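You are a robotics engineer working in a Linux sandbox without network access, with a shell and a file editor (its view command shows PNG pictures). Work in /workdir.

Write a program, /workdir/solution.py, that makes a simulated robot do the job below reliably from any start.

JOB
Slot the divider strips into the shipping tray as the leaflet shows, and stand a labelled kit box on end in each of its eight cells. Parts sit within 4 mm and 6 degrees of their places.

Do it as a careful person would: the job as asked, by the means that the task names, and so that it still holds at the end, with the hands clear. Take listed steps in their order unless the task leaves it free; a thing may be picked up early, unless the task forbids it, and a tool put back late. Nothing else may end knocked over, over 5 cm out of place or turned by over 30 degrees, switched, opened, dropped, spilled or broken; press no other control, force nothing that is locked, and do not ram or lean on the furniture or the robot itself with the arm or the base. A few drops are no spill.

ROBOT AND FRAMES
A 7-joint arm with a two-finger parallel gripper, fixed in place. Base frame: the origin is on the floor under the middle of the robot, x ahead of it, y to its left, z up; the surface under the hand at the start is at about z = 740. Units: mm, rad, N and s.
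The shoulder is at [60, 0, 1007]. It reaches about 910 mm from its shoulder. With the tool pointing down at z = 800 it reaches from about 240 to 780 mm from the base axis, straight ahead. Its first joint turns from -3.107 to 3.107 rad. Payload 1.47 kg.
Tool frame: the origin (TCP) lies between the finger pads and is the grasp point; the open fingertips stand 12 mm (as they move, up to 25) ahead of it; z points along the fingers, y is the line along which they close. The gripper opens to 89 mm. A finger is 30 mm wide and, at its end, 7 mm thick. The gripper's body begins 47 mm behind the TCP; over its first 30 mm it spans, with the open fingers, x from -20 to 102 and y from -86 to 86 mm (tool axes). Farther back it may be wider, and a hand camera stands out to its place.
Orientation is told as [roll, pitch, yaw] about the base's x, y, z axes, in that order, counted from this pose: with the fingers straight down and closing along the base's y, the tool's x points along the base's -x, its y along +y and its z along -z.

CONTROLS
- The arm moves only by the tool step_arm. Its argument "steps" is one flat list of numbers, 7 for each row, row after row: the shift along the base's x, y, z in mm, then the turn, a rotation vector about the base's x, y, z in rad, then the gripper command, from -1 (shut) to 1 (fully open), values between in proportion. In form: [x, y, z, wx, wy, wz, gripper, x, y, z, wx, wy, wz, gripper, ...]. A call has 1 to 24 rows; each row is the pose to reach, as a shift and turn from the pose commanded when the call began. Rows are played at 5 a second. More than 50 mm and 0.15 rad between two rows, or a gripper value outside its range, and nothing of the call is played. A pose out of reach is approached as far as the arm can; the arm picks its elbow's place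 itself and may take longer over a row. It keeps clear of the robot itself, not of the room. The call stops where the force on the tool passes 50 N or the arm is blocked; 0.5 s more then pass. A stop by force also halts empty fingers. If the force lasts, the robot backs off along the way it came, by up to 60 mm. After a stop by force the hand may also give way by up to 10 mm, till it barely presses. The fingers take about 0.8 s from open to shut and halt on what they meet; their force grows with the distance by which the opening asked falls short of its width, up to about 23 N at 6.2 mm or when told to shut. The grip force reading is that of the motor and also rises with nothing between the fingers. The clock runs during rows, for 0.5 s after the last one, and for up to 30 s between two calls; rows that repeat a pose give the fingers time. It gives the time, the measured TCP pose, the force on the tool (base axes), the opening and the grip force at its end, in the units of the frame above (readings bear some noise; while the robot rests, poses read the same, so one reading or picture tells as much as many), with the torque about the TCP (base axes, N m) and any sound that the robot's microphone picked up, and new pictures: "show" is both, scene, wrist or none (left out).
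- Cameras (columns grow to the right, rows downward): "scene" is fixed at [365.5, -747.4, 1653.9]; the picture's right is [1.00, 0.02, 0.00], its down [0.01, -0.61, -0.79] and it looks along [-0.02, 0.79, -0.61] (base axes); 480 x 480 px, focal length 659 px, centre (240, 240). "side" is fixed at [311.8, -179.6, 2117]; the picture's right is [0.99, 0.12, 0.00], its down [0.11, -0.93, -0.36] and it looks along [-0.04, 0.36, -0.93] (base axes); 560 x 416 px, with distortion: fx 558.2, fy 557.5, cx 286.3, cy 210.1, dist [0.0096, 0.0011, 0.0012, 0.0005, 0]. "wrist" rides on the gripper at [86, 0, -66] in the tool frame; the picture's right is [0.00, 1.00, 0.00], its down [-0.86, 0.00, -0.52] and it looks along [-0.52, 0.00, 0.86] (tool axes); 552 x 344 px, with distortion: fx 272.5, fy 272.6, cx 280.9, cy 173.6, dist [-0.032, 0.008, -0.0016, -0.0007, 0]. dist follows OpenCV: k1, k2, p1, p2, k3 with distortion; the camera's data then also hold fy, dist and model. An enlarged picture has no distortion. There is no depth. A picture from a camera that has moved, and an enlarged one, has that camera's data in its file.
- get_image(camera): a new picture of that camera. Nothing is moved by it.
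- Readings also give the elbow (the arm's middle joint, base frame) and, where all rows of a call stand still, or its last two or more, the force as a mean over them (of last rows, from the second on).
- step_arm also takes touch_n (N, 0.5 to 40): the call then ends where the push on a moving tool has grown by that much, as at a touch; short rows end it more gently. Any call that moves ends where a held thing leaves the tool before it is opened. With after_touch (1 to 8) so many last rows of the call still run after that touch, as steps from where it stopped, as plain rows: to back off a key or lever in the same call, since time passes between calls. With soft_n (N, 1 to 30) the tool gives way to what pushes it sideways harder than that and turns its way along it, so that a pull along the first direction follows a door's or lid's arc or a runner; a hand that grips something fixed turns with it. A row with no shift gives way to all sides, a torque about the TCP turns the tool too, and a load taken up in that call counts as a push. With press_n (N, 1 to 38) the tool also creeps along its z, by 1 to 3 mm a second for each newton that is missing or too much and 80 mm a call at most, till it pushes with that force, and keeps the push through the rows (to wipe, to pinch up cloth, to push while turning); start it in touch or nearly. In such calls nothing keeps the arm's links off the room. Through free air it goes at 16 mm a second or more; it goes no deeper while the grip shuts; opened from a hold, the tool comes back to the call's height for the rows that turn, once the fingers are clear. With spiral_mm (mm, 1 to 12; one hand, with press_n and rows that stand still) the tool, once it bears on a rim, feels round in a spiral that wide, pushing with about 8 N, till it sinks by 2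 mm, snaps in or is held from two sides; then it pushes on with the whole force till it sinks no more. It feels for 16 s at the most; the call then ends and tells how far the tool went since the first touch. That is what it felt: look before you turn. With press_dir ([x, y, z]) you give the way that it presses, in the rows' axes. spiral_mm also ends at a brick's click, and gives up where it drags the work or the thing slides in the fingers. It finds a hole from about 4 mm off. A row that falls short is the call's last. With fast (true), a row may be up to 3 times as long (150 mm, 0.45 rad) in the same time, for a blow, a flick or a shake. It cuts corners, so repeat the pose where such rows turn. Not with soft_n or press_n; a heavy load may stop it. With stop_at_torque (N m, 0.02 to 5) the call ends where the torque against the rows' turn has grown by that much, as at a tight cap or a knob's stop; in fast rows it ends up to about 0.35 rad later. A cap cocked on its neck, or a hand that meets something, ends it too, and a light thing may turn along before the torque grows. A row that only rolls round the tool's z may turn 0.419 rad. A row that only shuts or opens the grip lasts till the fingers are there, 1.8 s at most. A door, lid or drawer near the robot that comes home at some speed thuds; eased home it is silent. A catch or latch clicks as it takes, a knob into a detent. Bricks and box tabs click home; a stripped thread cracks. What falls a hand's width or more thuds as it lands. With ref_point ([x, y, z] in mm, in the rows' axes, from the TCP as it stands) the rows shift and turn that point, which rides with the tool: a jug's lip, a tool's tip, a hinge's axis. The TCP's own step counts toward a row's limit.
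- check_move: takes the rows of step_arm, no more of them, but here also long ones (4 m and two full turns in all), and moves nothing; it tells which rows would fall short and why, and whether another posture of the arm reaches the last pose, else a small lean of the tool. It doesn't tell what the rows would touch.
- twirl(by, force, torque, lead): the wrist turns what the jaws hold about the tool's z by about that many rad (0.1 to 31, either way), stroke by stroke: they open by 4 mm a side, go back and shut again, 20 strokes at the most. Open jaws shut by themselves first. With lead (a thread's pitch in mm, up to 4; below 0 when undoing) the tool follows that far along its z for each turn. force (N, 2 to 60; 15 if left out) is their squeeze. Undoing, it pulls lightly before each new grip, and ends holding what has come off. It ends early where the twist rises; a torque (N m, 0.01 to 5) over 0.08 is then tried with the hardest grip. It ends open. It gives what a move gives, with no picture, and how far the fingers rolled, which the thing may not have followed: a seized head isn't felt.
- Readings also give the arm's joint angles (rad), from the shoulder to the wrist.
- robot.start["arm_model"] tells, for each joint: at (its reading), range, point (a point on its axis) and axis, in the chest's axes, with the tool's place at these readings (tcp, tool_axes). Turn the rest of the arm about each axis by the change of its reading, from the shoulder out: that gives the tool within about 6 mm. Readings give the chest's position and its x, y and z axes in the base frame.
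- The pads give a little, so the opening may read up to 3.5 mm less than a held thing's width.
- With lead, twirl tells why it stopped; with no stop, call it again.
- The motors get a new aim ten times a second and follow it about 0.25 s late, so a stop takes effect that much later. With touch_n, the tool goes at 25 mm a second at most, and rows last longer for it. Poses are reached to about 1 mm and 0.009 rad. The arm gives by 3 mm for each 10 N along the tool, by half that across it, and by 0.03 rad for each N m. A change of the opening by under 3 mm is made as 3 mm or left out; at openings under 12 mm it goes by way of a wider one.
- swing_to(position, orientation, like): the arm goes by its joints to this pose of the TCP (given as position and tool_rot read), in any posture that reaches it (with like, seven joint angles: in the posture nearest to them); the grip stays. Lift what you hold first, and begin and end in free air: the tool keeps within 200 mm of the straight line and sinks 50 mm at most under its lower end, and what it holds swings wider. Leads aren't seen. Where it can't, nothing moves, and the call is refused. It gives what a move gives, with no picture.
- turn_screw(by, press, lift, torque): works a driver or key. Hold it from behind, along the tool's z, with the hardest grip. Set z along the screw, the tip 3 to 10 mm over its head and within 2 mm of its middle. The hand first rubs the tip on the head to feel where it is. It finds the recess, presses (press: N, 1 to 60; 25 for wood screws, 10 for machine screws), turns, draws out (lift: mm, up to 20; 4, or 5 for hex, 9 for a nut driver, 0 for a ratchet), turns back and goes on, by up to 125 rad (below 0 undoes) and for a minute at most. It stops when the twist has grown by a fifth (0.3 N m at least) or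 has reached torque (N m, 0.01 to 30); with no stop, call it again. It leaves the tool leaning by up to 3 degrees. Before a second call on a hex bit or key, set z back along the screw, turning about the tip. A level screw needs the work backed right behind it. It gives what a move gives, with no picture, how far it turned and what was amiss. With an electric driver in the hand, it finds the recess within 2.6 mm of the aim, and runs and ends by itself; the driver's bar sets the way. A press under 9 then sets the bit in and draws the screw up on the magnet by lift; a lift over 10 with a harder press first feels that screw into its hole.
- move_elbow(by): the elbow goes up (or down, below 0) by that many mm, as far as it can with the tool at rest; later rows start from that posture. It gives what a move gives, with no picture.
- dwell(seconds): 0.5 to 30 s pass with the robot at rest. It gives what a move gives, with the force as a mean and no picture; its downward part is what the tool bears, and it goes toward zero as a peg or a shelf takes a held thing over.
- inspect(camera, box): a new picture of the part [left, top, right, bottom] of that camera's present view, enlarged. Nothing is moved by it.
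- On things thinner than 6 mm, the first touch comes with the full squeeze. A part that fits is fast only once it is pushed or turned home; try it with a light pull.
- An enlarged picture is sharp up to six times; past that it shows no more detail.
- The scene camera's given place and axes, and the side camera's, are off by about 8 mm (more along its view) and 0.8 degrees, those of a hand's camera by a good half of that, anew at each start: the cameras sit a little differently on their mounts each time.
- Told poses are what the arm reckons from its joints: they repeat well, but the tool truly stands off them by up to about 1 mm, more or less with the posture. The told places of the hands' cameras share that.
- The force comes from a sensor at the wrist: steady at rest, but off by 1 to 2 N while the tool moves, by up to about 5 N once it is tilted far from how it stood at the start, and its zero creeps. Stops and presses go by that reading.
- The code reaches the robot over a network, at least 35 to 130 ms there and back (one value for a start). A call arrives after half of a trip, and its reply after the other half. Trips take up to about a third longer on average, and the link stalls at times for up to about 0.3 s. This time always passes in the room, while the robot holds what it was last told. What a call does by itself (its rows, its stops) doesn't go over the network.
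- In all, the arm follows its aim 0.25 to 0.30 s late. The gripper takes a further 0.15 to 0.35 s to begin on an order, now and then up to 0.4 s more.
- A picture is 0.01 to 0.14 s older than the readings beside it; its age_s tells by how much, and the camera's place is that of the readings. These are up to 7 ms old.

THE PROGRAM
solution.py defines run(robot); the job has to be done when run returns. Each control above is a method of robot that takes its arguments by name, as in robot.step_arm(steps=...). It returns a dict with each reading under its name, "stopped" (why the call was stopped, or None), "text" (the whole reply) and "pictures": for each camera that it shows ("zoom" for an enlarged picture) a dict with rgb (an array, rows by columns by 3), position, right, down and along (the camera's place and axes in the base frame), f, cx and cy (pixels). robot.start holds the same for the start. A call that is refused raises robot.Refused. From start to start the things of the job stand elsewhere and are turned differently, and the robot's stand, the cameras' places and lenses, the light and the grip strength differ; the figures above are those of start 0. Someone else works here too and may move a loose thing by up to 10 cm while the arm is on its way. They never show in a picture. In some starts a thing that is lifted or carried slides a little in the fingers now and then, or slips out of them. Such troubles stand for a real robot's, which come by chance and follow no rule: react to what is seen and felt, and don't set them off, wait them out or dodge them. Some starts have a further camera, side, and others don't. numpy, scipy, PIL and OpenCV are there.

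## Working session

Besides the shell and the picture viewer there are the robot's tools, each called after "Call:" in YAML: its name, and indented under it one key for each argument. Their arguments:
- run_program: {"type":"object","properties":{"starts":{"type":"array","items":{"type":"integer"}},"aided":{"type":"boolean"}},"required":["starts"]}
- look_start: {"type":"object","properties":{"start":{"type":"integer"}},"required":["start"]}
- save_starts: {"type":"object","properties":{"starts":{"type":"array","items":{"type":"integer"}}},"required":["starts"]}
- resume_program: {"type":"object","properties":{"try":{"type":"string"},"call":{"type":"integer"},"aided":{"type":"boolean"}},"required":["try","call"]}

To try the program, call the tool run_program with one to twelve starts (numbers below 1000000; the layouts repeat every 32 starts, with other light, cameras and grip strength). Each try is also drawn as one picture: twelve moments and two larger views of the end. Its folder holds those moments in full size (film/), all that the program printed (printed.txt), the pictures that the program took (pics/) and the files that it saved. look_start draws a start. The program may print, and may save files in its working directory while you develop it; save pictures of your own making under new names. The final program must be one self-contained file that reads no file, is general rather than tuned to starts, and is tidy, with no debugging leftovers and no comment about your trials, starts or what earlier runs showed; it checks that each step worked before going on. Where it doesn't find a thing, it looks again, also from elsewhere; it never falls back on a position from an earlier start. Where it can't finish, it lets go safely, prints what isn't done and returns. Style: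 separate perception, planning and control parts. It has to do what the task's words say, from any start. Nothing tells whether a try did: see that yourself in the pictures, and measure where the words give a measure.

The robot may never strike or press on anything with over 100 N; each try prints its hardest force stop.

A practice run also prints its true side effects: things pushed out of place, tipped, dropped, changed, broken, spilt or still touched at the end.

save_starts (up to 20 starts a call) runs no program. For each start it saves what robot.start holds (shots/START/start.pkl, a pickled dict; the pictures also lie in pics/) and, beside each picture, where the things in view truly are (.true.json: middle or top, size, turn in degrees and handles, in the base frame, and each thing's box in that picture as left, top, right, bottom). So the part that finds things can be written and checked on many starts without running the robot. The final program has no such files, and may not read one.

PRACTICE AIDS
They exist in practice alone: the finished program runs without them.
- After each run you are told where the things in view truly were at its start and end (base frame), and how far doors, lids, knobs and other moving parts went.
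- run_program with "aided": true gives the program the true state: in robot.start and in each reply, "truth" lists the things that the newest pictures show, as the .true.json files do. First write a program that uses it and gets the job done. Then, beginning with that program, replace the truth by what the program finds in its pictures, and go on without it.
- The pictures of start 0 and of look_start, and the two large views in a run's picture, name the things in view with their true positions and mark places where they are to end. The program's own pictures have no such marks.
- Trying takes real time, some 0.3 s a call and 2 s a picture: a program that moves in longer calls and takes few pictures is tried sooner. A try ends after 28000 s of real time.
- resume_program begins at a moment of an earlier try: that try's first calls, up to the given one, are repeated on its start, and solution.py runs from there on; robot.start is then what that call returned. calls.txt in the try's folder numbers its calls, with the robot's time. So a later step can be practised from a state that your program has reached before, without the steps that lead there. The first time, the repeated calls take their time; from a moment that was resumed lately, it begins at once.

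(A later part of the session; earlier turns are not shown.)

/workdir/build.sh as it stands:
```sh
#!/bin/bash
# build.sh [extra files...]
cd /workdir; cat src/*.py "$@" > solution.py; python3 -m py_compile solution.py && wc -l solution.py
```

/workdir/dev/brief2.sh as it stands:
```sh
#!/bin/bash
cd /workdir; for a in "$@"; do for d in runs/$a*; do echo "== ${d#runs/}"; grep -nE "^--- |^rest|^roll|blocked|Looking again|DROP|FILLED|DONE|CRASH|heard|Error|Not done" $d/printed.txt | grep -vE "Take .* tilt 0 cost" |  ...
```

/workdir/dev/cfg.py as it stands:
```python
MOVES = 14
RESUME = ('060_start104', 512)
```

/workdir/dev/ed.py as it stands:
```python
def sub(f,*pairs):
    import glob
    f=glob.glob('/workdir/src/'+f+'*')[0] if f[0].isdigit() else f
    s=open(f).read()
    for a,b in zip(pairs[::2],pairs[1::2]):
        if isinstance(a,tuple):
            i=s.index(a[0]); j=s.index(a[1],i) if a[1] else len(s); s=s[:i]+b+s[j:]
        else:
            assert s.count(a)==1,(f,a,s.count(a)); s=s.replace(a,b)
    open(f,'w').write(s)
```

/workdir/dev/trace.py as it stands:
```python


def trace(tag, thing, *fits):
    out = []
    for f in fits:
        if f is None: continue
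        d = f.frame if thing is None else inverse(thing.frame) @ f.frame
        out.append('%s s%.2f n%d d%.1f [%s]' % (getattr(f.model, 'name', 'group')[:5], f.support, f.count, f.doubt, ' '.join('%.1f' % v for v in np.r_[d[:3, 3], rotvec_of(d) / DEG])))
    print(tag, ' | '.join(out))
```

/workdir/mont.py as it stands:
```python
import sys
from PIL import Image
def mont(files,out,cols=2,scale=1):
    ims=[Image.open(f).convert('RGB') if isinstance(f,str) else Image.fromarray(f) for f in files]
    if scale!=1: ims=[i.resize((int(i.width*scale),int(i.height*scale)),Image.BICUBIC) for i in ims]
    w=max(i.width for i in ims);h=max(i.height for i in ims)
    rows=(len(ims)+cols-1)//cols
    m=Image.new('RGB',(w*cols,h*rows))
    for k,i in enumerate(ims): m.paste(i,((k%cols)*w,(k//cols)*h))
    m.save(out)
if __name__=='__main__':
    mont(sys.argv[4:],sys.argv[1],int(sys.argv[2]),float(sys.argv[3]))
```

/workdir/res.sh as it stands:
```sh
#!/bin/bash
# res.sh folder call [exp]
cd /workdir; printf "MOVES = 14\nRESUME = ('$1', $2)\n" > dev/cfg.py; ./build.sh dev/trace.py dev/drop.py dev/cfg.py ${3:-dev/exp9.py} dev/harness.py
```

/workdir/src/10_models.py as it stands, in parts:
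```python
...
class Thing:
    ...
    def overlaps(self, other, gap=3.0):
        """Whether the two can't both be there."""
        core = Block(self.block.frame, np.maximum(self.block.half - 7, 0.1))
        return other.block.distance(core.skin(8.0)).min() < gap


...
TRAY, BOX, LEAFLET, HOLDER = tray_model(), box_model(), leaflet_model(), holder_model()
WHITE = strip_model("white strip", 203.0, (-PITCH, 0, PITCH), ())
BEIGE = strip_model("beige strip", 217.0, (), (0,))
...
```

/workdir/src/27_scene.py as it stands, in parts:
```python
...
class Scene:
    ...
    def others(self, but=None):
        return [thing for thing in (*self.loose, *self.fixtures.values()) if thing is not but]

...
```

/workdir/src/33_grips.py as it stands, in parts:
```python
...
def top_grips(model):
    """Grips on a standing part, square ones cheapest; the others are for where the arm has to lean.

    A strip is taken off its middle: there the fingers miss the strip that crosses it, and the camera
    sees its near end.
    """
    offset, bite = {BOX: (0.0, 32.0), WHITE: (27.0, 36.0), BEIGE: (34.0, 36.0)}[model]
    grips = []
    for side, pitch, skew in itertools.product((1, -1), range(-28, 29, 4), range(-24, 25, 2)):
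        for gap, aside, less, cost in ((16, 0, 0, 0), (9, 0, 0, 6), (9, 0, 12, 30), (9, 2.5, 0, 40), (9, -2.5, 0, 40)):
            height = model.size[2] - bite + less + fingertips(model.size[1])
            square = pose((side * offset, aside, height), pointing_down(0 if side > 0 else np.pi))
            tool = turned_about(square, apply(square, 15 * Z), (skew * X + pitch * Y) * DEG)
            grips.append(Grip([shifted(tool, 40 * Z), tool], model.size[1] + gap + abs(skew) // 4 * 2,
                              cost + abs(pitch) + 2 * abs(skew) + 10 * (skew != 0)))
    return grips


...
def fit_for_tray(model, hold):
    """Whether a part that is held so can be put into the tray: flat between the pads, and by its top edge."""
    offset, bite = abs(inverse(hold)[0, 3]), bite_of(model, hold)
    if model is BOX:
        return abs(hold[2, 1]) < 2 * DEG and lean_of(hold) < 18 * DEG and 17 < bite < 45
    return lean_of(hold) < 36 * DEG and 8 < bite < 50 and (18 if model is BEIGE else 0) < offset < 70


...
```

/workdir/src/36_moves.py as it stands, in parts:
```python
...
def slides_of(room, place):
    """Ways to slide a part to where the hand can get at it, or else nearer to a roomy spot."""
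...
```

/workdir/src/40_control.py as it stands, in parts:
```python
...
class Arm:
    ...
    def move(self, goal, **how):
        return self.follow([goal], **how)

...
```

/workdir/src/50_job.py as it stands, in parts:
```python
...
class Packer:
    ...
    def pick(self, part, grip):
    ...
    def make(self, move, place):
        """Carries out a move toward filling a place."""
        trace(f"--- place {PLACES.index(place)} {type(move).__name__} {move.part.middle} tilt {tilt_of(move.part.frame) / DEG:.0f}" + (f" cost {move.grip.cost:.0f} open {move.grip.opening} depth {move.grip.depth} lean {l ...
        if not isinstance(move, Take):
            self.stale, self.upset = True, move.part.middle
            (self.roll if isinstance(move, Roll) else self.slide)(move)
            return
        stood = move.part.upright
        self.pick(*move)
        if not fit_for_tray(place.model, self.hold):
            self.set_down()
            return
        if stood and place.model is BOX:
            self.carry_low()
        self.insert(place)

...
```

Call:
run_program:
  starts: [108,112,114,115]
  aided: true

```text
start 108: the program ran to its end; ended at 970 s after 531 calls; force stops 0; side effects: none; picture: runs/064_start108/film.png
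truly, at the start (base frame, mm): shipping tray middle [463.0, 283.0, 775.0], turned -49.0 degrees; white divider strip middle [568.0, 46.0, 789.0], turned -52.0 degrees; beige divider strip middle [615.0, 83.0, 789.0], turned -52.0 degrees; beige divider strip middle [662.0, 120.0, 789.0], turned -52.0 degrees; beige divider strip middle [709.0, 158.0, 789.0], turned -52.0 degrees; labelled kit box middle [219.0, 384.0, 815.0], turned -63.0 degrees; labelled kit box middle [297.0, 423.0, 815.0], turned -34.0 degrees; labelled kit box middle [351.0, 478.0, 815.0], turned -47.0 degrees; labelled kit box middle [406.0, 550.0, 815.0], turned -63.0 degrees; labelled kit box middle [115.0, 484.0, 815.0], turned -38.0 degrees; labelled kit box middle [152.0, 559.0, 815.0], turned -36.0 degrees; labelled kit box middle [224.0, 601.0, 815.0], turned -51.0 degrees; labelled kit box middle [294.0, 629.0, 815.0], turned -38.0 degrees; leaflet middle [705.0, 403.0, 873.0], turned -46.0 degrees; strip holder middle [639.0, 102.0, 751.0], turned -52.0 degrees
truly, at the end (base frame, mm): shipping tray middle [464.0, 284.0, 775.0], turned -49.0 degrees; white divider strip middle [464.0, 284.0, 791.0], turned 41.0 degrees; beige divider strip middle [501.0, 316.0, 791.0], turned -49.0 degrees; beige divider strip middle [464.0, 284.0, 791.0], turned -50.0 degrees; beige divider strip middle [426.0, 252.0, 791.0], turned -50.0 degrees; labelled kit box middle [371.0, 276.0, 820.0], turned -49.0 degrees; labelled kit box middle [449.0, 340.0, 820.0], turned -49.0 degrees; labelled kit box middle [487.0, 374.0, 820.0], turned -49.0 degrees; labelled kit box middle [412.0, 310.0, 820.0], turned -50.0 degrees; labelled kit box middle [441.0, 197.0, 820.0], turned -49.0 degrees; labelled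 kit box middle [480.0, 227.0, 820.0], turned -50.0 degrees; labelled kit box middle [516.0, 259.0, 820.0], turned -50.0 degrees; labelled kit box middle [556.0, 292.0, 820.0], turned -49.0 degrees; leaflet middle [705.0, 403.0, 873.0], turned -46.0 degrees; strip holder middle [638.0, 101.0, 751.0], turned -51.0 degrees

start 112: the program ran to its end; ended at 1344 s after 732 calls; force stops 0; side effects: none; picture: runs/064_start112/film.png
truly, at the start (base frame, mm): shipping tray middle [472.0, 348.0, 775.0], turned -45.0 degrees; white divider strip middle [670.0, 42.0, 789.0], turned -13.0 degrees; beige divider strip middle [684.0, 101.0, 789.0], turned -13.0 degrees; beige divider strip middle [698.0, 159.0, 789.0], turned -13.0 degrees; beige divider strip middle [711.0, 217.0, 789.0], turned -13.0 degrees; labelled kit box middle [234.0, 402.0, 815.0], turned -47.0 degrees; labelled kit box middle [292.0, 448.0, 815.0], turned -39.0 degrees; labelled kit box middle [354.0, 510.0, 815.0], turned -63.0 degrees; labelled kit box middle [503.0, 587.0, 815.0], turned -28.0 degrees; labelled kit box middle [142.0, 505.0, 815.0], turned -41.0 degrees; labelled kit box middle [203.0, 565.0, 815.0], turned -55.0 degrees; labelled kit box middle [233.0, 636.0, 815.0], turned -51.0 degrees; labelled kit box middle [386.0, 689.0, 815.0], turned -33.0 degrees
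truly, at the end (base frame, mm): shipping tray middle [472.0, 349.0, 775.0], turned -45.0 degrees; white divider strip middle [472.0, 349.0, 791.0], turned 45.0 degrees; beige divider strip middle [472.0, 349.0, 791.0], turned -44.0 degrees; beige divider strip middle [437.0, 313.0, 791.0], turned 135.0 degrees; beige divider strip middle [507.0, 384.0, 791.0], turned 135.0 degrees; labelled kit box middle [417.0, 369.0, 820.0], turned -45.0 degrees; labelled kit box middle [454.0, 404.0, 820.0], turned -46.0 degrees; labelled kit box middle [487.0, 441.0, 820.0], turned -44.0 degrees; labelled kit box middle [528.0, 330.0, 820.0], turned -45.0 degrees; labelled kit box middle [564.0, 365.0, 820.0], turned -45.0 degrees; labelled kit box middle [459.0, 257.0, 820.0], turned -45.0 degrees; labelled kit box middle [383.0, 333.0, 820.0], turned -44.0 degrees; labelled kit box middle [493.0, 296.0, 820.0], turned -44.0 degrees

start 114: the program ran to its end; ended at 872 s after 496 calls; force stops 0; side effects: none; picture: runs/064_start114/film.png
truly, at the start (base frame, mm): shipping tray middle [381.0, 283.0, 775.0], turned -32.0 degrees; white divider strip middle [552.0, 20.0, 789.0], turned -32.0 degrees; beige divider strip middle [584.0, 71.0, 789.0], turned -32.0 degrees; beige divider strip middle [615.0, 122.0, 789.0], turned -32.0 degrees; beige divider strip middle [647.0, 173.0, 789.0], turned -32.0 degrees; labelled kit box middle [154.0, 352.0, 815.0], turned -42.0 degrees; labelled kit box middle [182.0, 424.0, 815.0], turned -32.0 degrees; labelled kit box middle [243.0, 483.0, 815.0], turned -64.0 degrees; labelled kit box middle [373.0, 572.0, 815.0], turned -57.0 degrees; labelled kit box middle [59.0, 481.0, 815.0], turned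 -54.0 degrees; labelled kit box middle [101.0, 535.0, 815.0], turned -48.0 degrees; labelled kit box middle [156.0, 590.0, 815.0], turned -37.0 degrees; labelled kit box middle [293.0, 683.0, 815.0], turned -72.0 degrees
truly, at the end (base frame, mm): shipping tray middle [381.0, 283.0, 775.0], turned -32.0 degrees; white divider strip middle [382.0, 284.0, 791.0], turned 58.0 degrees; beige divider strip middle [355.0, 241.0, 791.0], turned 148.0 degrees; beige divider strip middle [408.0, 326.0, 791.0], turned -32.0 degrees; beige divider strip middle [382.0, 284.0, 791.0], turned -32.0 degrees; labelled kit box middle [352.0, 333.0, 820.0], turned -32.0 degrees; labelled kit box middle [376.0, 376.0, 820.0], turned -31.0 degrees; labelled kit box middle [322.0, 291.0, 820.0], turned -32.0 degrees; labelled kit box middle [414.0, 237.0, 820.0], turned -32.0 degrees; labelled kit box middle [467.0, 320.0, 820.0], turned -32.0 degrees; labelled kit box middle [297.0, 250.0, 820.0], turned -32.0 degrees; labelled kit box middle [440.0, 276.0, 820.0], turned -32.0 degrees; labelled kit box middle [387.0, 191.0, 820.0], turned -32.0 degrees; leaflet middle [634.0, 412.0, 873.0], turned -43.0 degrees

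start 115: the program ran to its end; ended at 1541 s after 631 calls; force stops 0; side effects: none; picture: runs/064_start115/film.png
truly, at the start (base frame, mm): shipping tray middle [446.0, 300.0, 775.0], turned -43.0 degrees; white divider strip middle [556.0, 61.0, 789.0], turned -66.0 degrees; beige divider strip middle [611.0, 85.0, 789.0], turned -66.0 degrees; beige divider strip middle [666.0, 109.0, 789.0], turned -66.0 degrees; beige divider strip middle [721.0, 133.0, 789.0], turned -66.0 degrees; labelled kit box middle [236.0, 378.0, 815.0], turned -49.0 degrees; labelled kit box middle [281.0, 451.0, 815.0], turned -45.0 degrees; labelled kit box middle [324.0, 502.0, 815.0], turned -45.0 degrees; labelled kit box middle [475.0, 554.0, 815.0], turned -23.0 degrees; labelled kit box middle [116.0, 458.0, 815.0], turned -45.0 degrees; labelled kit box middle [157.0, 558.0, 815.0], turned -49.0 degrees; labelled kit box middle [227.0, 582.0, 815.0], turned -49.0 degrees; labelled kit box middle [350.0, 646.0, 815.0], turned -50.0 degrees
truly, at the end (base frame, mm): shipping tray middle [447.0, 299.0, 775.0], turned -43.0 degrees; white divider strip middle [447.0, 299.0, 791.0], turned 47.0 degrees; beige divider strip middle [482.0, 335.0, 791.0], turned -43.0 degrees; beige divider strip middle [689.0, 198.0, 791.0], turned -42.0 degrees; beige divider strip middle [693.0, 238.0, 790.0], turned -42.0 degrees; labelled kit box middle [236.0, 378.0, 815.0], turned -49.0 degrees; labelled kit box middle [281.0, 451.0, 815.0], turned -45.0 degrees; labelled kit box middle [324.0, 502.0, 815.0], turned -45.0 degrees; labelled kit box middle [475.0, 554.0, 815.0], turned -23.0 degrees; labelled kit box middle [116.0, 458.0, 815.0], turned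 -45.0 degrees; labelled kit box middle [157.0, 558.0, 815.0], turned -49.0 degrees; labelled kit box middle [227.0, 582.0, 815.0], turned -49.0 degrees; labelled kit box middle [350.0, 646.0, 815.0], turned -50.0 degrees; strip holder middle [632.0, 168.0, 751.0], turned -42.0 degrees; leaflet middle [739.0, 363.0, 873.0], turned -45.0 degrees
```

```bash
cd /workdir; dev/brief2.sh 064
```

```text
== 064_start108
1:DROP plan 2 6.4
2:DROP plan 7 3.8
129:DROP at call 107 [  3.64   3.94 118.34]
130:Looking again: the held thing left the tool (emulated).
168:--- place 2 Take [470.21 212.51 824.74] tilt 90 cost 68 open 89.0 depth 10 lean 13 
177:rest [201.15 418.27 892.  ] tilt 90 lean 1 
185:--- place 2 Take [221.22 379.84 892.  ] tilt 90 cost 16 open 26.0 depth None lean 90 
365:DROP at call 333 [-208.      5.97   85.04]
366:Looking again: the held thing left the tool (emulated).
566:DONE
== 064_start112
1:DROP plan 2 3.2
2:DROP plan 7 4.1
151:DROP at call 128 [217.19  31.07 116.78]
152:Looking again: the held thing left the tool (emulated).
219:--- place 3 Take [707.96 207.02 764.63] tilt 90 cost 68 open 89.0 depth 10 lean 0 
224:Looking again: the fingers met something on their way to the beige strip.
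261:--- place 3 Take [707.78 206.79 764.45] tilt 90 cost 136 open 89.0 depth 1 lean 0 
274:rest [207.23 429.46 892.  ] tilt 90 lean 0 
283:--- place 3 Take [237.37 397.91 892.  ] tilt 90 cost 16 open 26.0 depth None lean 90 
415:  #371 t658 [259.7, 516.8, 1058.9] heard: thud
417:DROP at call 372 [-267.42  -28.48  176.93]
418:Looking again: the held thing left the tool (emulated).
568:rest [137.85 644.78 740.  ] tilt 0 lean 7 
607:--- place 11 Slide [310.6  469.21 761.16] tilt 90 
644:--- place 11 Slide [273.45 551.9  761.45] tilt 90 
681:--- place 11 Roll [301.14 593.03 761.25] tilt 90 
690:roll 25 drift [ 3.17  2.15 -5.35] joints [ 72.  37.  -3.  96.  -5.  40. -47.] 
692:roll 46 drift [ 2.63  3.43 -4.96] joints [ 96.  31. -25. 115. -29.  17. -18.] 
694:  #645 t1180 [251.1, 563.7, 810.3] [0.716, 0.002, -1.021] [-1.6, -0.2, 2.4] 89.1 row 8: the arm was blocked (hand on something out
695:roll 57 drift [ 2.45  3.44 -3.54] joints [117.  36. -46. 120. -47.   8.   7.] 
697:  #647 t1184 [235.2, 554.9, 806.5] [1.012, 0.005, -1.019] [-1.1, 0.4, 1.1] 88.7 row 11: the arm was blocked (hand on something ou
698:roll 74 drift [ 4.67  5.89 -2.71] joints [118.  35. -39. 120. -96.  26.  58.] 
701:roll 79 drift [ 6.54  8.72 -4.08] joints [  97.   30.  -12.  122. -107.   45.   62.] 
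731:--- place 11 Take [220.39 546.77 790.12] tilt 90 cost 34 open 64.0 depth None lean 30 
738:rest [220.18 546.43 740.  ] tilt 0 lean 61 
781:DONE
== 064_start114
1:DROP plan 3 3.0
2:DROP plan 5 3.8
143:DROP at call 123 [284.16 -74.84 117.14]
144:Looking again: the held thing left the tool (emulated).
249:DROP at call 220 [-208.55    4.67   85.73]
250:Looking again: the held thing left the tool (emulated).
532:DONE
== 064_start115
1:DROP plan 3 4.0
2:DROP plan 10 4.8
91:Looking again: the arm stopped in row 8: the held thing left the tool; the commanded pose is now the measured one.
173:--- place 2 Slide [697.31 114.81 791.44] tilt 48 
216:--- place 2 Slide [698.04 115.09 791.41] tilt 48 
260:--- place 2 Slide [698.56 114.09 791.64] tilt 48 
306:--- place 2 Slide [727.4  135.29 789.  ] tilt 0 
355:--- place 2 Slide [684.37 166.57 791.44] tilt 48 
399:--- place 2 Slide [684.67 166.85 791.51] tilt 48 
444:--- place 2 Slide [685.63 165.84 791.5 ] tilt 48 
495:--- place 2 Slide [723.85 139.06 791.48] tilt 48 
539:--- place 2 Slide [724.07 138.95 791.35] tilt 48 
583:--- place 2 Slide [724.76 138.1  791.39] tilt 48 
635:--- place 2 Slide [740.69 176.72 789.  ] tilt 0 
685:--- place 2 Slide [690.   198.1  790.94] tilt 48 
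729:--- place 2 Slide [689.68 198.4  791.53] tilt 48 
773:--- place 2 Slide [689.77 198.36 791.55] tilt 48 
786:NOT DONE
```

```bash
cd /workdir && sed -n 78,95p runs/064_start115/printed.txt | cut -c1-200; sed -n 160,190p runs/064_start115/printed.txt | cut -c1-330; cat dev/t13.py dev/t19.py dev/off.py; cat src/36_moves.py
```

```text
at place white s0.85 n548 d0.2 [0.0 -0.1 0.5 -0.1 0.1 0.0]
--- place 1 Take [665.97 108.48 789.  ] tilt 0 cost 0 open 20.0 depth None lean 0 
  #61 t125 [679.7, 77.5, 936.5] [-0.005, 0.002, 1.983] [0.5, 0.0, 0.1] 69.9 
confirm beige s0.99 n218 d0.2 [-0.1 -0.2 0.0 0.0 0.0 0.2]
gone? beige s0.94 n206 d0.1 [-0.4 0.2 0.0 0.0 0.0 0.0]
gone? beige s0.94 n204 d0.1 [0.2 0.2 0.0 0.0 0.0 0.3]
  #63 t127 [679.7, 77.7, 861.0] [0.003, -0.004, 1.976] [0.4, 0.0, 0.2] 19.7 
  #64 t129 [679.6, 76.8, 822.5] [0.004, -0.003, 1.985] [0.4, 0.0, 0.0] 19.7 
confirm beige s0.87 n125 d0.3 [0.7 0.2 -0.5 0.2 0.1 0.1]
  #66 t131 [679.5, 76.9, 822.4] [0.004, -0.003, 1.985] [0.5, 0.0, 0.2] 4.1 
  #67 t133 [679.6, 76.6, 846.2] [0.004, -0.003, 1.985] [0.5, -0.1, 0.0] 4.1 
hold beige s0.95 n171 d0.3 [0.4 0.2 -1.1 0.1 0.2 -0.3] | beige s0.95 n172 d0.3 [0.4 0.2 -1.2 0.1 0.3 -0.3]
  #70 t135 [679.8, 76.8, 935.4] [0.003, -0.004, 1.983] [0.6, 0.0, 0.3] 0.0 row 8: the held thing left the tool; the commande
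Looking again: the arm stopped in row 8: the held thing left the tool; the commanded pose is now the measured one.
  #71 t137 [679.8, 76.8, 935.3] [0.003, -0.004, 1.983] [0.8, 0.0, 0.3] 15.9 
  #72 t139 [679.5, 76.5, 980.8] [0.003, -0.004, 1.983] [0.6, -0.1, -0.1] 15.9 
  #73 t141 [678.8, 76.2, 1109.8] [-0.024, 0.007, 1.981] [0.3, -0.1, 0.2] 88.8 
  #74 t145 [415.4, 276.2, 1109.7] [0.004, -0.002, -0.911] [0.5, 0.1, -0.1] 88.8 
  #122 t247 [506.8, 312.0, 918.1] [0.0, 0.0, 2.402] [0.4, 0.1, 0.1] 4.1 
  #123 t249 [505.9, 311.4, 916.8] [0.0, 0.0, 2.402] [0.6, 0.2, 0.0] 4.1 
  #124 t250 [505.9, 311.4, 916.8] [0.0, 0.0, 2.402] [0.6, 0.3, 0.0] 4.1 
  #125 t252 [506.3, 313.0, 917.0] [0.0, 0.0, 2.402] [0.6, -0.1, -0.2] 4.1 
  #126 t256 [506.8, 311.4, 823.5] [-0.007, 0.004, 2.393] [-0.2, -0.1, 2.5] 4.1 
left -0.7 
  #127 t258 [505.8, 310.8, 822.4] [-0.007, 0.004, 2.393] [0.6, -0.1, -0.1] 15.9 
  #128 t260 [506.0, 311.2, 867.7] [-0.007, 0.004, 2.393] [0.4, 0.1, 0.1] 15.9 
  #129 t262 [506.1, 311.0, 980.4] [-0.005, 0.002, 2.396] [0.6, 0.0, 0.0] 88.8 
  #131 t264 [458.6, 259.8, 989.3] [-0.005, 0.002, 2.396] [0.4, -0.2, -0.2] 88.8 
  #134 t266 [458.7, 259.6, 989.4] [-0.005, 0.002, 2.396] [0.5, 0.0, 0.0] 88.8 
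confirm tray s0.89 n999 d0.1 [0.5 -0.3 0.0 0.0 0.0 -0.2]
at place beige s0.95 n488 d0.3 [1.2 0.5 0.1 -0.0 0.2 -0.2]
--- place 2 Slide [697.31 114.81 791.44] tilt 48 
  #135 t279 [697.2, 115.2, 857.7] [0.003, 0.0, -2.964] [0.3, 0.1, 0.1] 88.8 
  #136 t281 [697.5, 115.0, 857.8] [-0.002, -0.002, -2.964] [0.5, -0.1, 0.0] 0.0 
  #137 t283 [697.4, 115.2, 831.0] [-0.001, 0.002, -2.962] [-0.2, -0.3, 1.2] 0.0 row 1: the force on the tool changed by as much a
  #138 t284 [697.0, 114.9, 830.8] [-0.001, 0.002, -2.962] [-1.1, -0.5, 0.8] 0.0 row 3: the force on the tool changed by as much a
  #139 t286 [697.3, 114.8, 829.8] [-0.002, 0.005, -2.962] [-1.6, -0.4, 4.5] 0.0 
  #140 t290 [573.2, 61.3, 795.7] [0.0, -0.002, -2.962] [0.4, 0.3, 0.1] 0.0 
  #141 t291 [573.0, 61.5, 815.2] [0.0, -0.002, -2.962] [0.3, -0.2, 0.3] 0.0 
  #142 t293 [573.0, 61.5, 815.2] [0.0, -0.002, -2.962] [0.4, -0.3, 0.3] 15.9 
  #143 t295 [572.9, 61.5, 859.7] [0.0, -0.002, -2.962] [0.4, 0.1, 0.1] 15.9 
  #144 t298 [572.5, 61.6, 1110.9] [0.004, -0.004, -2.964] [0.2, 0.1, 0.1] 88.8 
  #145 t300 [415.5, 275.9, 1110.0] [0.0, 0.0, -0.909] [0.6, 0.1, 0.0] 88.8 
  #146 t303 [657.7, 136.6, 1024.4] [-0.003, -0.002, -0.522] [0.4, 0.0, 0.0] 88.8 
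  #148 t306 [707.0, 58.5, 1021.4] [0.002, 0.502, -1.393] [0.2, 0.0, 0.2] 88.8 
  #150 t308 [707.0, 58.3, 1027.2] [0.003, 0.501, -1.393] [0.3, 0.0, -0.1] 88.8 
  #151 t312 [728.6, 121.1, 1027.5] [-0.003, 0.072, -2.964] [0.2, 0.0, 0.1] 88.8 
  #153 t316 [712.3, 30.3, 1011.4] [0.002, -0.201, 1.752] [0.4, 0.1, -0.3] 88.8 
  #155 t318 [710.3, 29.9, 1058.7] [-0.047, -0.197, 1.756] [0.3, -0.1, -0.3] 88.8 
"""Top view of a logged state, and the planner played on it with ideal outcomes. args: run[:call] ..."""
exec(open('/workdir/dev/off.py').read())
ims=[]
def desc(m):
    if isinstance(m,Take): return f"T{lean_of(m.part.frame @ m.grip.tool) / DEG:.0f}"+(f"d{m.grip.depth}" if m.grip.depth else '')
    return 'R' if isinstance(m,Roll) else f"S{np.linalg.norm(m.path[-1][:3,3]-m.path[0][:3,3]):.0f}"
for a in sys.argv[1:]:
    d,_,k=a.partition(':'); R=Run(d); sc=R.packer(int(k or len(R.log)-1)).scene
    im=np.full((400,400,3),255,np.uint8); P=lambda p:np.int32((np.array(p)[...,:2]*(1,-1)+(250,1000))/3.1)
    cv2.polylines(im,[P(sc.table.points[sc.table.vertices])],True,(0,160,0))
    for b in sc.blocks(): cv2.polylines(im,[cv2.convexHull(P(b.corners()))],True,(0,0,0))
    cv2.circle(im,tuple(map(int,P(SHOULDER))),15,(0,0,0)); out=[]; t0=time.time()
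    for place in [p for p in PLACES if p not in sc.seated]:
        tried=[]; ok=False
        for _ in range(12):
            m=next_move(sc,place,tried)
            if not m: break
            part=m.part; tried.append((type(m),part.frame)); out.append(desc(m))
            if isinstance(m,Slide): part.frame=m.path[-1]@inverse(m.path[0])@part.frame
            elif isinstance(m,Roll): part.frame=shifted(turned_about(part.frame,m.hinge[:3,3],m.hinge[:3,0]*np.pi/2),-14*m.hinge[:3,1])
            elif fit_for_tray(part.model,m.grip.hold): ok=True; sc.loose.remove(part); sc.mark(place,True); out[-1]+='|'; break
            else:
                room=Room(sc,part); part.frame=choose_rest(room,itertools.chain.from_iterable(rests_of(room)),m.grip.hold,m.grip.opening,5.); out[-1]+=f">{lean_of(part.frame@m.grip.tool)/DEG:.0f}"
            cv2.polylines(im,[cv2.convexHull(P(part.block.corners()))],True,(255,0,0))
        if not ok: out.append('FAIL'); break
    print(a,' '.join(out),'%.0fs'%(time.time()-t0))
    cv2.putText(im,a,(5,390),0,.5,(0,0,0)); ims.append(im)
show(ims,3)
exec(open('/workdir/dev/off.py').read())
d,_,k=sys.argv[1].partition(':'); R=Run(d); sc=R.packer(int(k or len(R.log)-1)).scene
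place=[p for p in PLACES if p not in sc.seated][0]
for part in sc.loose:
    if part.model is place.model:
        room=Room(sc,part); print(part.middle.round(), 'tray frame',apply(inverse(sc.tray.frame),part.middle).round(), round(tilt_of(part.frame)/DEG),'clear',clearance(part.model.skin,[part.frame],room.things,50))
        t=time.time(); G=list(open_grips(room,part.frame,all_grips(part.model))); print('grips',len(G),time.time()-t)
        for g in G[:8]: print('   ',g.tool[:3,3].round(),g.tool[:3,2].round(2),round(lean_of(part.frame@g.tool)/DEG),g.opening)
        for rests in rests_of(room): print('rests',len(rests), sum(choose_rest(room,rests,g.hold,g.opening) is not None for g in G[:60]))
        margin = clearance(part.model.skin, [part.frame], room.things, 5.0) - 1.5; n=[0,0,0]
        for shift,yaw in slide_ways(part):
            steps=slide_steps(part.middle,shift,yaw); frames=steps@part.frame
            if not room.bears(frames[-1],60): continue
            n[0]+=1
            if not is_clear(part.model.skin,frames,room.things,margin): continue
            n[1]+=1
            if slide_along(room,steps): n[2]+=1; print('  slide',shift.round(),yaw)
        print(n)
if len(sys.argv)>2:
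    print(sorted({(round(apply(g.tool,12*Z)[0]),round(apply(g.tool,12*Z)[2]),round(np.degrees(np.arctan2(g.tool[0,2],g.tool[2,2])))) for g in G}))
    rests=list(rests_of(room))[1]; c=collections.Counter()
    for g in G:
        for rest in rests:
            tool=rest@g.tool
            c[(Posture(tool).easy, is_clear(hand_points(g.opening),[shifted(tool,9*Z)],room.blocks,2.))]+=1
    print(len(rests),c)
exec(open('/workdir/dev/util.py').read())
import types, time
_h=open('/workdir/dev/harness.py').read(); exec(_h[:_h.index('class _Rec')])
class Run:
    def __init__(s,d):
        s.d=d='/workdir/runs/'+d; s.log=pickle.load(open(d+'/log.pkl','rb'))
        files=sorted(glob.glob(d+'/pics/*zoom.png'),key=lambda f:int(os.path.basename(f).split('_')[0]))
        s.shots=[k for k,(n,kw,r) in enumerate(s.log) if n=='inspect' and not r.get('earlier')]
        s.files=dict(zip(s.shots[::-1],files[::-1]))
    def state(s,k):
        return next(r['state'] for n,kw,r in s.log[k:] if r.get('state'))
    def packer(s,k):
        p=types.SimpleNamespace(cameras=types.SimpleNamespace(),arm=types.SimpleNamespace()); _restore(p,s.state(k)); return p
    def reading(s,k): return [r for n,kw,r in s.log[:k+1] if n!='inspect' and 'position' in r][-1]
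    def view(s,k):
        st=s.state(len(s.log)-1); n,kw,r=s.log[k]; last=s.reading(k); tool=tool_of(last)
        pic=dict(r['pictures']['zoom'],rgb=np.array(Image.open(s.files[k]).convert('RGB')))
        if kw['camera']=='wrist': v=View(pic,st['mount'],[b.grown(.5).at(tool) for b in finger_blocks(last['opening']+2)])
        else:
            v=View(pic,np.eye(4),[b.at(tool) for b in finger_blocks(last['opening'])+body_blocks(last['opening'])]+arm_blocks(tool,last['elbow']))
            v.mount=inverse(v.told)@st['offset']@v.told
        v.call,v.truth,v.cam=k,r.get('truth',[]),kw['camera']; return v
    def views(s,a,b=10**6): return [s.view(k) for k in s.shots if a<=k<=b]
def show(ims,cols=2,out='/workdir/viz/a.png',scale=1):
    h=max(i.shape[0] for i in ims); w=max(i.shape[1] for i in ims); rows=-(-len(ims)//cols)
    M=np.zeros((rows*h,cols*w,3),np.uint8)
    for k,i in enumerate(ims): M[k//cols*h:k//cols*h+i.shape[0],k%cols*w:k%cols*w+i.shape[1]]=i
    Image.fromarray(cv2.resize(M,None,fx=scale,fy=scale,interpolation=cv2.INTER_AREA)).save(out)
# ======================================================================================
# Planning: what to do next
# ======================================================================================

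Take = collections.namedtuple("Take", "part grip")
Roll = collections.namedtuple("Roll", "part hinge tool")    # tips a flat box up about the x axis of `hinge`
Slide = collections.namedtuple("Slide", "part path")          # draws a part along under the shut fingers


class Room:
    """The free space round a part."""

    def __init__(self, scene, part):
        self.scene, self.part = scene, part
        self.things = scene.blocks(but=part)
        floor = Block(shifted(scene.tray.frame, FLOOR / 2 * Z), (*TRAY.hull.half[:2], FLOOR / 2))
        self.blocks = [Block.between((-2000, -2000, 0), (2000, 2000, TABLE)), floor, *self.things]
        outline = scene.table.points[scene.table.vertices]
        self.bounds = ConvexHull(np.vstack([outline, outline + (SHOULDER - scene.tray.middle)[:2]]))

    def admits(self, tools, opening, margin=2.0):
        """Whether the hand can come down from above to the first of the tool poses and go through the rest."""
        if not is_clear(hand_points(opening), tools[-1:], self.blocks, margin):
            return False
        postures = [Posture(tool) for tool in tools]
        if not all(posture.easy for posture in postures):
            return False
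        spines = np.vstack([posture.spine for posture in postures])
        low = np.vstack([apply(tool, hand_points(opening)) for tool in tools])
        descent = [shifted(tools[0], rise * Z) for rise in (30, 60, 100, 150)]
        return (depth_inside(self.bounds, low[low[:, 2] < TABLE + 300]).min() > -25
                and is_clear(spines, [np.eye(4)], self.blocks, 65.0)
                and is_clear(hand_points(opening), descent + tools, self.blocks, margin))

    def bears(self, frame, inset):
        """Whether the part's middle would be that far from the table's edges."""
        return depth_inside(self.scene.table, Thing(self.part.model, frame).middle) > inset


def standing_grips(room, place):
    """The grips at the top of a standing part that the arm reaches and that have room, with their costs, best first."""
    part, scene, options = room.part, room.scene, []
    for grip in top_grips(part.model):
        tool = part.frame @ grip.tool
        if min(spare_reach(tool), spare_reach(shifted(tool, 25 * Z))) > 1 and abs(twist(tool)) < TWIST_LIMIT:
            placing = placing_pose(part.model, scene.target(place), grip.hold, scene.tray.frame)[1]
            options.append((grip.cost + placing + 0.5 * abs(twist(tool)), grip))
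    for cost, grip in sorted(options, key=lambda option: option[0])[:600]:
        if is_clear(hand_points(grip.opening), part.frame @ grip.approach, room.things, 2.0):
            yield cost, grip


def open_grips(room, frame, grips):
    """Those of the grips that the hand gets to if the part is at this pose, best first."""
    leans = [lean_of(frame @ grip.tool) / DEG for grip in grips]
    for lean, grip in sorted(zip(leans, grips), key=lambda option: option[1].cost + option[0] ** 2 / 180):
        if (lean < 94 and is_balanced(room.part.model, frame, grip.hold)
                and room.admits(list(frame @ grip.approach), grip.opening, 1.5 if grip.depth else 3.0)):
            yield grip


def all_grips(model):
    return rim_grips(model) + ([] if model is BOX else edge_grips(model))


def clear_spots(room):
    """Points on the table that are well within reach; roomy ones first, then those near the part."""
    start, blocks = room.part.middle, [room.scene.tray.block, *room.things]
    spots = [np.r_[start[:2] + shift, TABLE] for shift in itertools.product(range(-600, 601, 50), repeat=2)]
    return sorted((spot for spot in spots if 400 < radius(spot) < 660 and room.bears(pose(spot), 85)),
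                  key=lambda spot: np.linalg.norm(spot - start) - 4 * clearance([spot], [np.eye(4)], blocks, 150.0))


def box_rests(room, attitudes):
    """Poses for a box on a clear part of the table."""
    start, blocks = room.part.middle, [room.scene.tray.block, *room.things]
    facing = yaw_of(room.part.frame[:, 1:]) - np.pi / 2
    for spot, yaw, attitude in itertools.product(clear_spots(room), sorted(range(-150, 181, 30), key=abs), attitudes):
        frame = level_pose(*spot, facing + bearing(spot) - bearing(start) + yaw * DEG) @ attitude
        if is_clear(BOX.skin, [frame], blocks, 22.0):
            yield frame


def strip_rests(room, grips):
    """Poses for a strip across the top of a standing box, from where it can be taken with one of the grips."""
    model = room.part.model
    flat = pose((0, model.size[2] / 2 - 6, BOX.size[2] + model.size[1] / 2), turn(np.pi / 2 * X))
    boxes = [box for box in room.scene.loose if box.model is BOX and box.upright]
    for yaw, box in itertools.product(sorted(range(0, 360, 15), key=lambda yaw: abs(np.sin(2 * yaw * DEG))), boxes):
        frame = box.frame @ level_pose(0, 0, 0, yaw * DEG) @ flat
        if is_clear(model.skin, [shifted(frame, 12 * Z)], room.things, 9.0) and any(open_grips(room, frame, grips)):
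            yield from like_poses(model, frame)


def rests_of(room):
    """Lists of poses in which a part can be put down for a better grip, those nearest to the goal first.

    A box is turned by a quarter at a time: from its head to a side, and from there to its foot. A strip is best laid
    with its top edge toward the hand, or else so that it can be taken by both edges and turned round.
    """
    model = room.part.model
    if model is not BOX:
        by_top = [grip for grip in rim_grips(model) if fit_for_tray(model, grip.hold) and lean_of(grip.hold) < 20 * DEG]
        for grips, count in ((by_top, 30), ([grip for grip in edge_grips(model) if grip.cost < 75], 200)):
            yield list(itertools.islice(strip_rests(room, grips), count))
        return
    stages = [[pose(BOX.size[axis] / 2 * Z, turn(angle * DEG * Y)) @ inverse(BOX.hull.frame) for angle in angles]
              for axis, angles in ((2, [0]), (0, [90, -90]), (2, [180]))]
    yield list(box_rests(room, stages[0]))
    for better, attitudes in zip(stages, stages[1:]):
        grips = [grip for grip, frame in itertools.product(rim_grips(BOX), better) if can_lower(BOX, frame, grip.hold)
                 and apply(frame @ grip.tool, hand_points(grip.opening))[:, 2].min() > 3]
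        yield list(itertools.islice((rest for rest in box_rests(room, attitudes) if any(open_grips(room, rest, grips))), 40))


def way_out(tool):
    """The shift that takes the opened fingers off a part."""
    return 45 * Z if abs(tool[2, 1]) < 0.5 else -60 * tool[:3, 2]


def choose_rest(room, rests, hold, opening, leeway=0.0):
    """The first of the rests to which a part that is held so can be brought, or None.

    The fingertips may land a little before a strip does.
    """
    slack = leeway + (2 if room.part.model is BOX else 9)
    for rest in rests:
        tool = rest @ inverse(hold)
        if (can_lower(room.part.model, rest, hold, leeway)
                and room.admits([shifted(tool, way_out(tool)), shifted(tool, slack * Z)], opening)):
            return rest
    return None


def takes_of(room):
    """Ways to take a fallen part and bring it into the tray or to a rest."""
    part = room.part
    grips = list(itertools.islice(open_grips(room, part.frame, all_grips(part.model)), 60))
    yield from (Take(part, grip) for grip in grips if fit_for_tray(part.model, grip.hold))
    for rests in rests_of(room) if grips else ():
        rests = [rest for rest in rests if not is_near(rest, part.frame, 40, 25)]
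        yield from (Take(part, grip) for grip in grips if choose_rest(room, rests, grip.hold, grip.opening) is not None)


def rolled(move, degrees):
    """The tool pose when a box has been tipped by this much."""
    return turned_about(move.tool, move.hinge[:3, 3], move.hinge[:3, 0] * degrees * DEG)


def rolls_of(room):
    """Ways to tip a box that lies flat, too wide for the hand, onto its side: one finger on it, one against it."""
    (width, height), frame = BOX.size[:2], room.part.frame
    if room.part.model is not BOX or room.part.block.corners()[:, 2].max() > TABLE + height + 5:
        return
    tip = np.array([0, width, height - FULL_OPENING * np.sin(16 * DEG)])
    for way, heading in itertools.product((0, np.pi), repeat=2):
        hinge = level_pose(*room.part.middle[:2], TABLE, yaw_of(frame[:, 2:]) + way) @ pose(-width / 2 * Y)
        level = pose(tip + (0, -FULL_OPENING / 2, fingertips(FULL_OPENING)), pointing_down(heading))
        move = Roll(room.part, hinge, hinge @ turned_about(level, tip, -16 * DEG * X))
        landing = shifted(frame, -70 * hinge[:3, 1])
        tools = [shifted(rolled(move, degrees), -push * hinge[:3, 1])
                 for degrees, push in ((0, -8), (20, 10), (40, 12), (60, 15), (78, 25))]
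        if (room.bears(landing, 70) and is_clear(BOX.skin, [frame, landing], room.things, 6.0)
                and room.admits(tools, FULL_OPENING, 0.5)):
            yield move


def lies_flat(part):
    return abs(part.frame[2, 1]) > 0.7


def slide_steps(middle, shift, yaw):
    """Small moves that shift a part and turn it about its middle.

    The fingertips can turn it only while it is sliding anyway, so it goes in little loops meanwhile.
    """
    steps = []
    for share in np.linspace(0, 1, int(np.linalg.norm(shift) / 8 + abs(yaw) / 0.03)):
        turned = np.interp(share, (0.3, 1), (0, 1))
        loop = (turn(2 * np.pi * round(yaw / 0.27) * turned * Z) - np.eye(3)) @ unit(shift)
        steps.append(turned_about(np.eye(4), middle, yaw * turned * Z))
        steps[-1][:3, 3] += share * shift + 9 * loop
    return steps


def slide_ways(part):
    """Shifts and turns by which a part might be slid, easiest first.

    A part that could topple best goes lengthwise. A flat box may be turned roughly into line with the arm.
    """
    flat = lies_flat(part)
    lengthwise = yaw_of(part.frame[:, 2:]) if flat else yaw_of(part.frame[:, 1:]) + np.pi / 2
    slants = np.array((0, 20, -20, 35, -35, 50) if flat and part.model is BOX else ()) * DEG
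    options = []
    for distance, way in itertools.product((50, 90, 135, 190, 260, 340), np.arange(0, 360, 22.5) * DEG):
        shift = distance * turn((lengthwise + way) * Z)[:, 0]
        for yaw in (0, *wrap(2 * (bearing(part.middle + shift) - lengthwise + slants)) / 2):
            options.append((distance * (1 if flat else 1 + 4 * abs(np.sin(way))) + 130 * abs(yaw), shift, yaw))
    return [option[1:] for option in sorted(options, key=lambda option: option[0])]


def slide_along(room, steps):
    """The move that slides a part so, or None if the hand has no room for it."""
    part = room.part
    behind = 12 * (not lies_flat(part)) * unit(part.middle - apply(steps[-1], part.middle))
    plumb = part.middle + behind + np.outer(range(130), Z)
    tops = plumb[part.block.distance(plumb) < 0][-1:]
    for top, twisted in itertools.product(tops, (0, 45, -45, 90, -90, 135, -135)):
        tool = pose(top + (40 + fingertips(0)) * Z, pointing_down(bearing(top) + twisted * DEG))
        tool = shifted(within_reach(tool, top + 40 * Z), -50 * Z)
        tool = shifted(within_reach(tool, top - 10 * Z), 10 * Z)
        if room.admits(list(steps @ shifted(tool, 4 * Z)), 0):
            return Slide(part, list(steps @ tool))
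    return None


def is_handy(room, frame, place):
    """Whether the hand could get at the part if it were at this pose."""
    there = copy.copy(room)
    there.part = Thing(room.part.model, frame)
    if there.part.upright:
        return any(standing_grips(there, place))
    return any(rolls_of(there)) or any(open_grips(room, frame, all_grips(room.part.model)))


def slides_of(room, place):
    """Ways to slide a part to where the hand can get at it, or else nearer to a roomy spot."""
    part, nearer = room.part, []
    spot = next(iter(clear_spots(room)), lifting_spot(room.scene, part))
    margin = clearance(part.model.skin, [part.frame], room.things, 5.0) - 1.5
    for shift, yaw in slide_ways(part):
        steps = slide_steps(part.middle, shift, yaw)
        frames = steps @ part.frame
        if not room.bears(frames[-1], 60) or not is_clear(part.model.skin, frames, room.things, margin):
            continue
        if all(is_handy(room, shifted(frames[-1], 6 * miss), place) for miss in (X, -X, Y, -Y)):
            yield from filter(None, [slide_along(room, steps)])
        start, end = part.middle, part.middle + shift
        gain = max(np.linalg.norm(start - spot) - np.linalg.norm(end - spot), radius(start) - max(radius(end), 660))
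        nearer += [(round(gain), steps)] * int(gain > 15)
    yield from filter(None, (slide_along(room, steps) for _, steps in sorted(nearer, key=lambda option: -option[0])))


def moves_toward(scene, place):
    """For each loose part and kind of move, the moves that bring the filling of a place nearer; best first.

    What rests on other things or lies over the tray comes before the standing parts. What lies on the table
    comes after them, when there is more room.
    """
    rooms = sorted((Room(scene, part) for part in scene.loose if part.model is place.model),
                   key=lambda room: -room.part.middle[2])
    fallen = [room for room in rooms if not room.part.upright]
    shaft = Block(scene.tray.frame, TRAY.hull.half + (0, 0, 300))
    over_tray = [room for room in fallen if not is_clear(place.model.skin, [room.part.frame], [shaft], -4.0)]
    urgent = [room for room in fallen if room in over_tray or room.part.middle[2] > TABLE + 80
              or np.abs(room.part.frame[2, :3]).max() < 0.99]
    yield from (takes_of(room) for room in urgent)
    yield from (slides_of(room, place) for room in over_tray)
    standing = []
    for room in (room for room in rooms if room.part.upright):
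        options = list(itertools.islice(standing_grips(room, place), 3))
        distance = np.linalg.norm(room.part.middle - lifting_spot(scene, room.part))
        standing += [(cost + distance / 4, [Take(room.part, grip) for _, grip in options]) for cost, _ in options[:1]]
    yield from (takes for _, takes in sorted(standing, key=lambda option: option[0]))
    yield from (takes_of(room) for room in fallen if room not in urgent)
    yield from (rolls_of(room) for room in fallen)
    yield from (slides_of(room, place) for room in rooms if room not in over_tray)


def next_move(scene, place, tried):
    """The best move, or None. Where a kind of move was tried on a part in vain, another of that kind is taken."""
    for moves in map(iter, moves_toward(scene, place)):
        move = next(moves, None)
        if move:
            failures = sum(kind is type(move) and is_near(frame, move.part.frame, 15, 17) for kind, frame in tried)
            if failures < 3:
                return [move, *itertools.islice(moves, failures)][-1]
    return None
```

View /workdir/runs/064_start115/film.png

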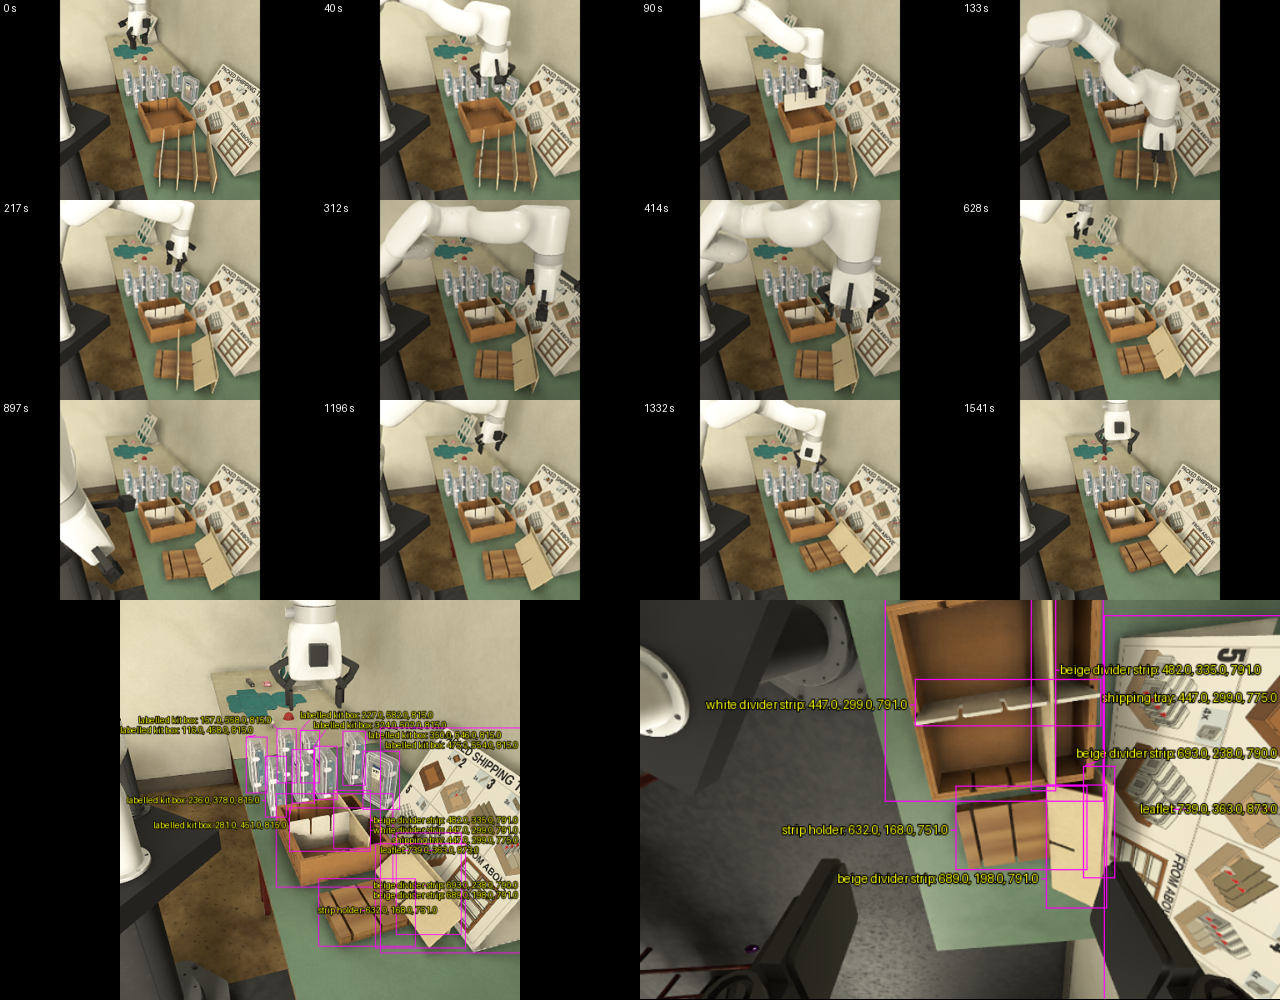

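```bash
cd /workdir && python3 - <<'E'
exec(open('/workdir/dev/ed.py').read())
sub('33', """    sees its near end.
    \"\"\"
    offset, bite = {BOX: (0.0, 32.0), WHITE: (27.0, 36.0), BEIGE: (34.0, 36.0)}[model]
    grips = []
""", """    sees its near end. Where another one leans on it, only its very edge is free.
    \"\"\"
    offset, bite = {BOX: (0.0, 32.0), WHITE: (27.0, 36.0), BEIGE: (34.0, 36.0)}[model]
    kinds = [(16, 0, 0, 0), (9, 0, 0, 6), (9, 0, 12, 30), (9, 2.5, 0, 40), (9, -2.5, 0, 40)]
    kinds += [(16, 0, 26, 45)] * (model is not BOX)
    grips = []
""", "in ((16, 0, 0, 0), (9, 0, 0, 6), (9, 0, 12, 30), (9, 2.5, 0, 40), (9, -2.5, 0, 40)):", "in kinds:",
"and 8 < bite < 50", "and 6 < bite < 50")
sub('36', """    yield from (slides_of(room, place) for room in rooms if room not in over_tray)
""", """    movable = rooms if place.model is BOX else fallen   # a standing strip would take its holder along
    yield from (slides_of(room, place) for room in movable if room not in over_tray)
""", "[:600]", "[:900]")
sub('50', """        stood = move.part.upright
        self.pick(*move)
""", """        stood = move.part.upright
        for part in self.scene.others(but=move.part):
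            if not part.upright and move.part.overlaps(part, gap=10.0):   # it may lean on the one that is taken
                self.stale, self.upset = True, part.middle
        self.pick(*move)
""")
E
./build.sh dev/trace.py; cat dev/util.py | head -20; python3 dev/t13.py 064_start115:134
```

```text
2300 solution.py
import os; os.environ["OMP_NUM_THREADS"]=os.environ["OPENBLAS_NUM_THREADS"]="1"
import json,glob,sys,os,pickle
sys.path.insert(0,'/workdir')
exec(''.join(open(f).read() for f in sorted(glob.glob('/workdir/src/*.py'))))
exec(open('/workdir/dev/trace.py').read())
from PIL import Image
from mont import mont
np.set_printoptions(precision=2,suppress=True,linewidth=160)
def loadpic(path):
    d=json.load(open(path[:-4]+'.json')); d['rgb']=np.array(Image.open(path).convert('RGB')); return d
def draw(view,items,s=2,blocks=()):
    im=cv2.resize(view.rgb.astype(np.uint8),None,fx=s,fy=s,interpolation=cv2.INTER_CUBIC)
    for model,fit in items:
        fr=fit.frame if hasattr(fit,'frame') else fit
        P=apply(fr,model.points); ok=view.sees(P,[b.grown(-.3).at(fr) for b in model.opaque]+list(blocks))
        good=set()
        for m in getattr(fit,'matches',()):
            if m[0] is view: good=set(m[1])
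        for i,p in zip(np.flatnonzero(ok),view.project(P[ok])[0]):
            cv2.circle(im,tuple(int(round(x)) for x in ((p+.5)*s-.5)*16),20,(0,255,0) if i in good else (255,0,0),-1,cv2.LINE_AA,4)
064_start115:134 T0| S135 T61>90 T90| T0| T0| T0| T0| T0| T0| T0| T4| 42s
```

```bash
cd /workdir && cat dev/exp9.py; ./res.sh 064_start115 134
```

```text
def experiment(p, rec):
    """Goes on until no part lies about any more."""
    p.MOVES = globals().get('MOVES', 6)
    for place in PLACES:
        if place in p.scene.seated: continue
        ok = p.fill(place)
        print('FILLED' if ok else 'NOT DONE', PLACES.index(place))
        if not ok or all(t.upright for t in p.scene.loose): break
2411 solution.py
```

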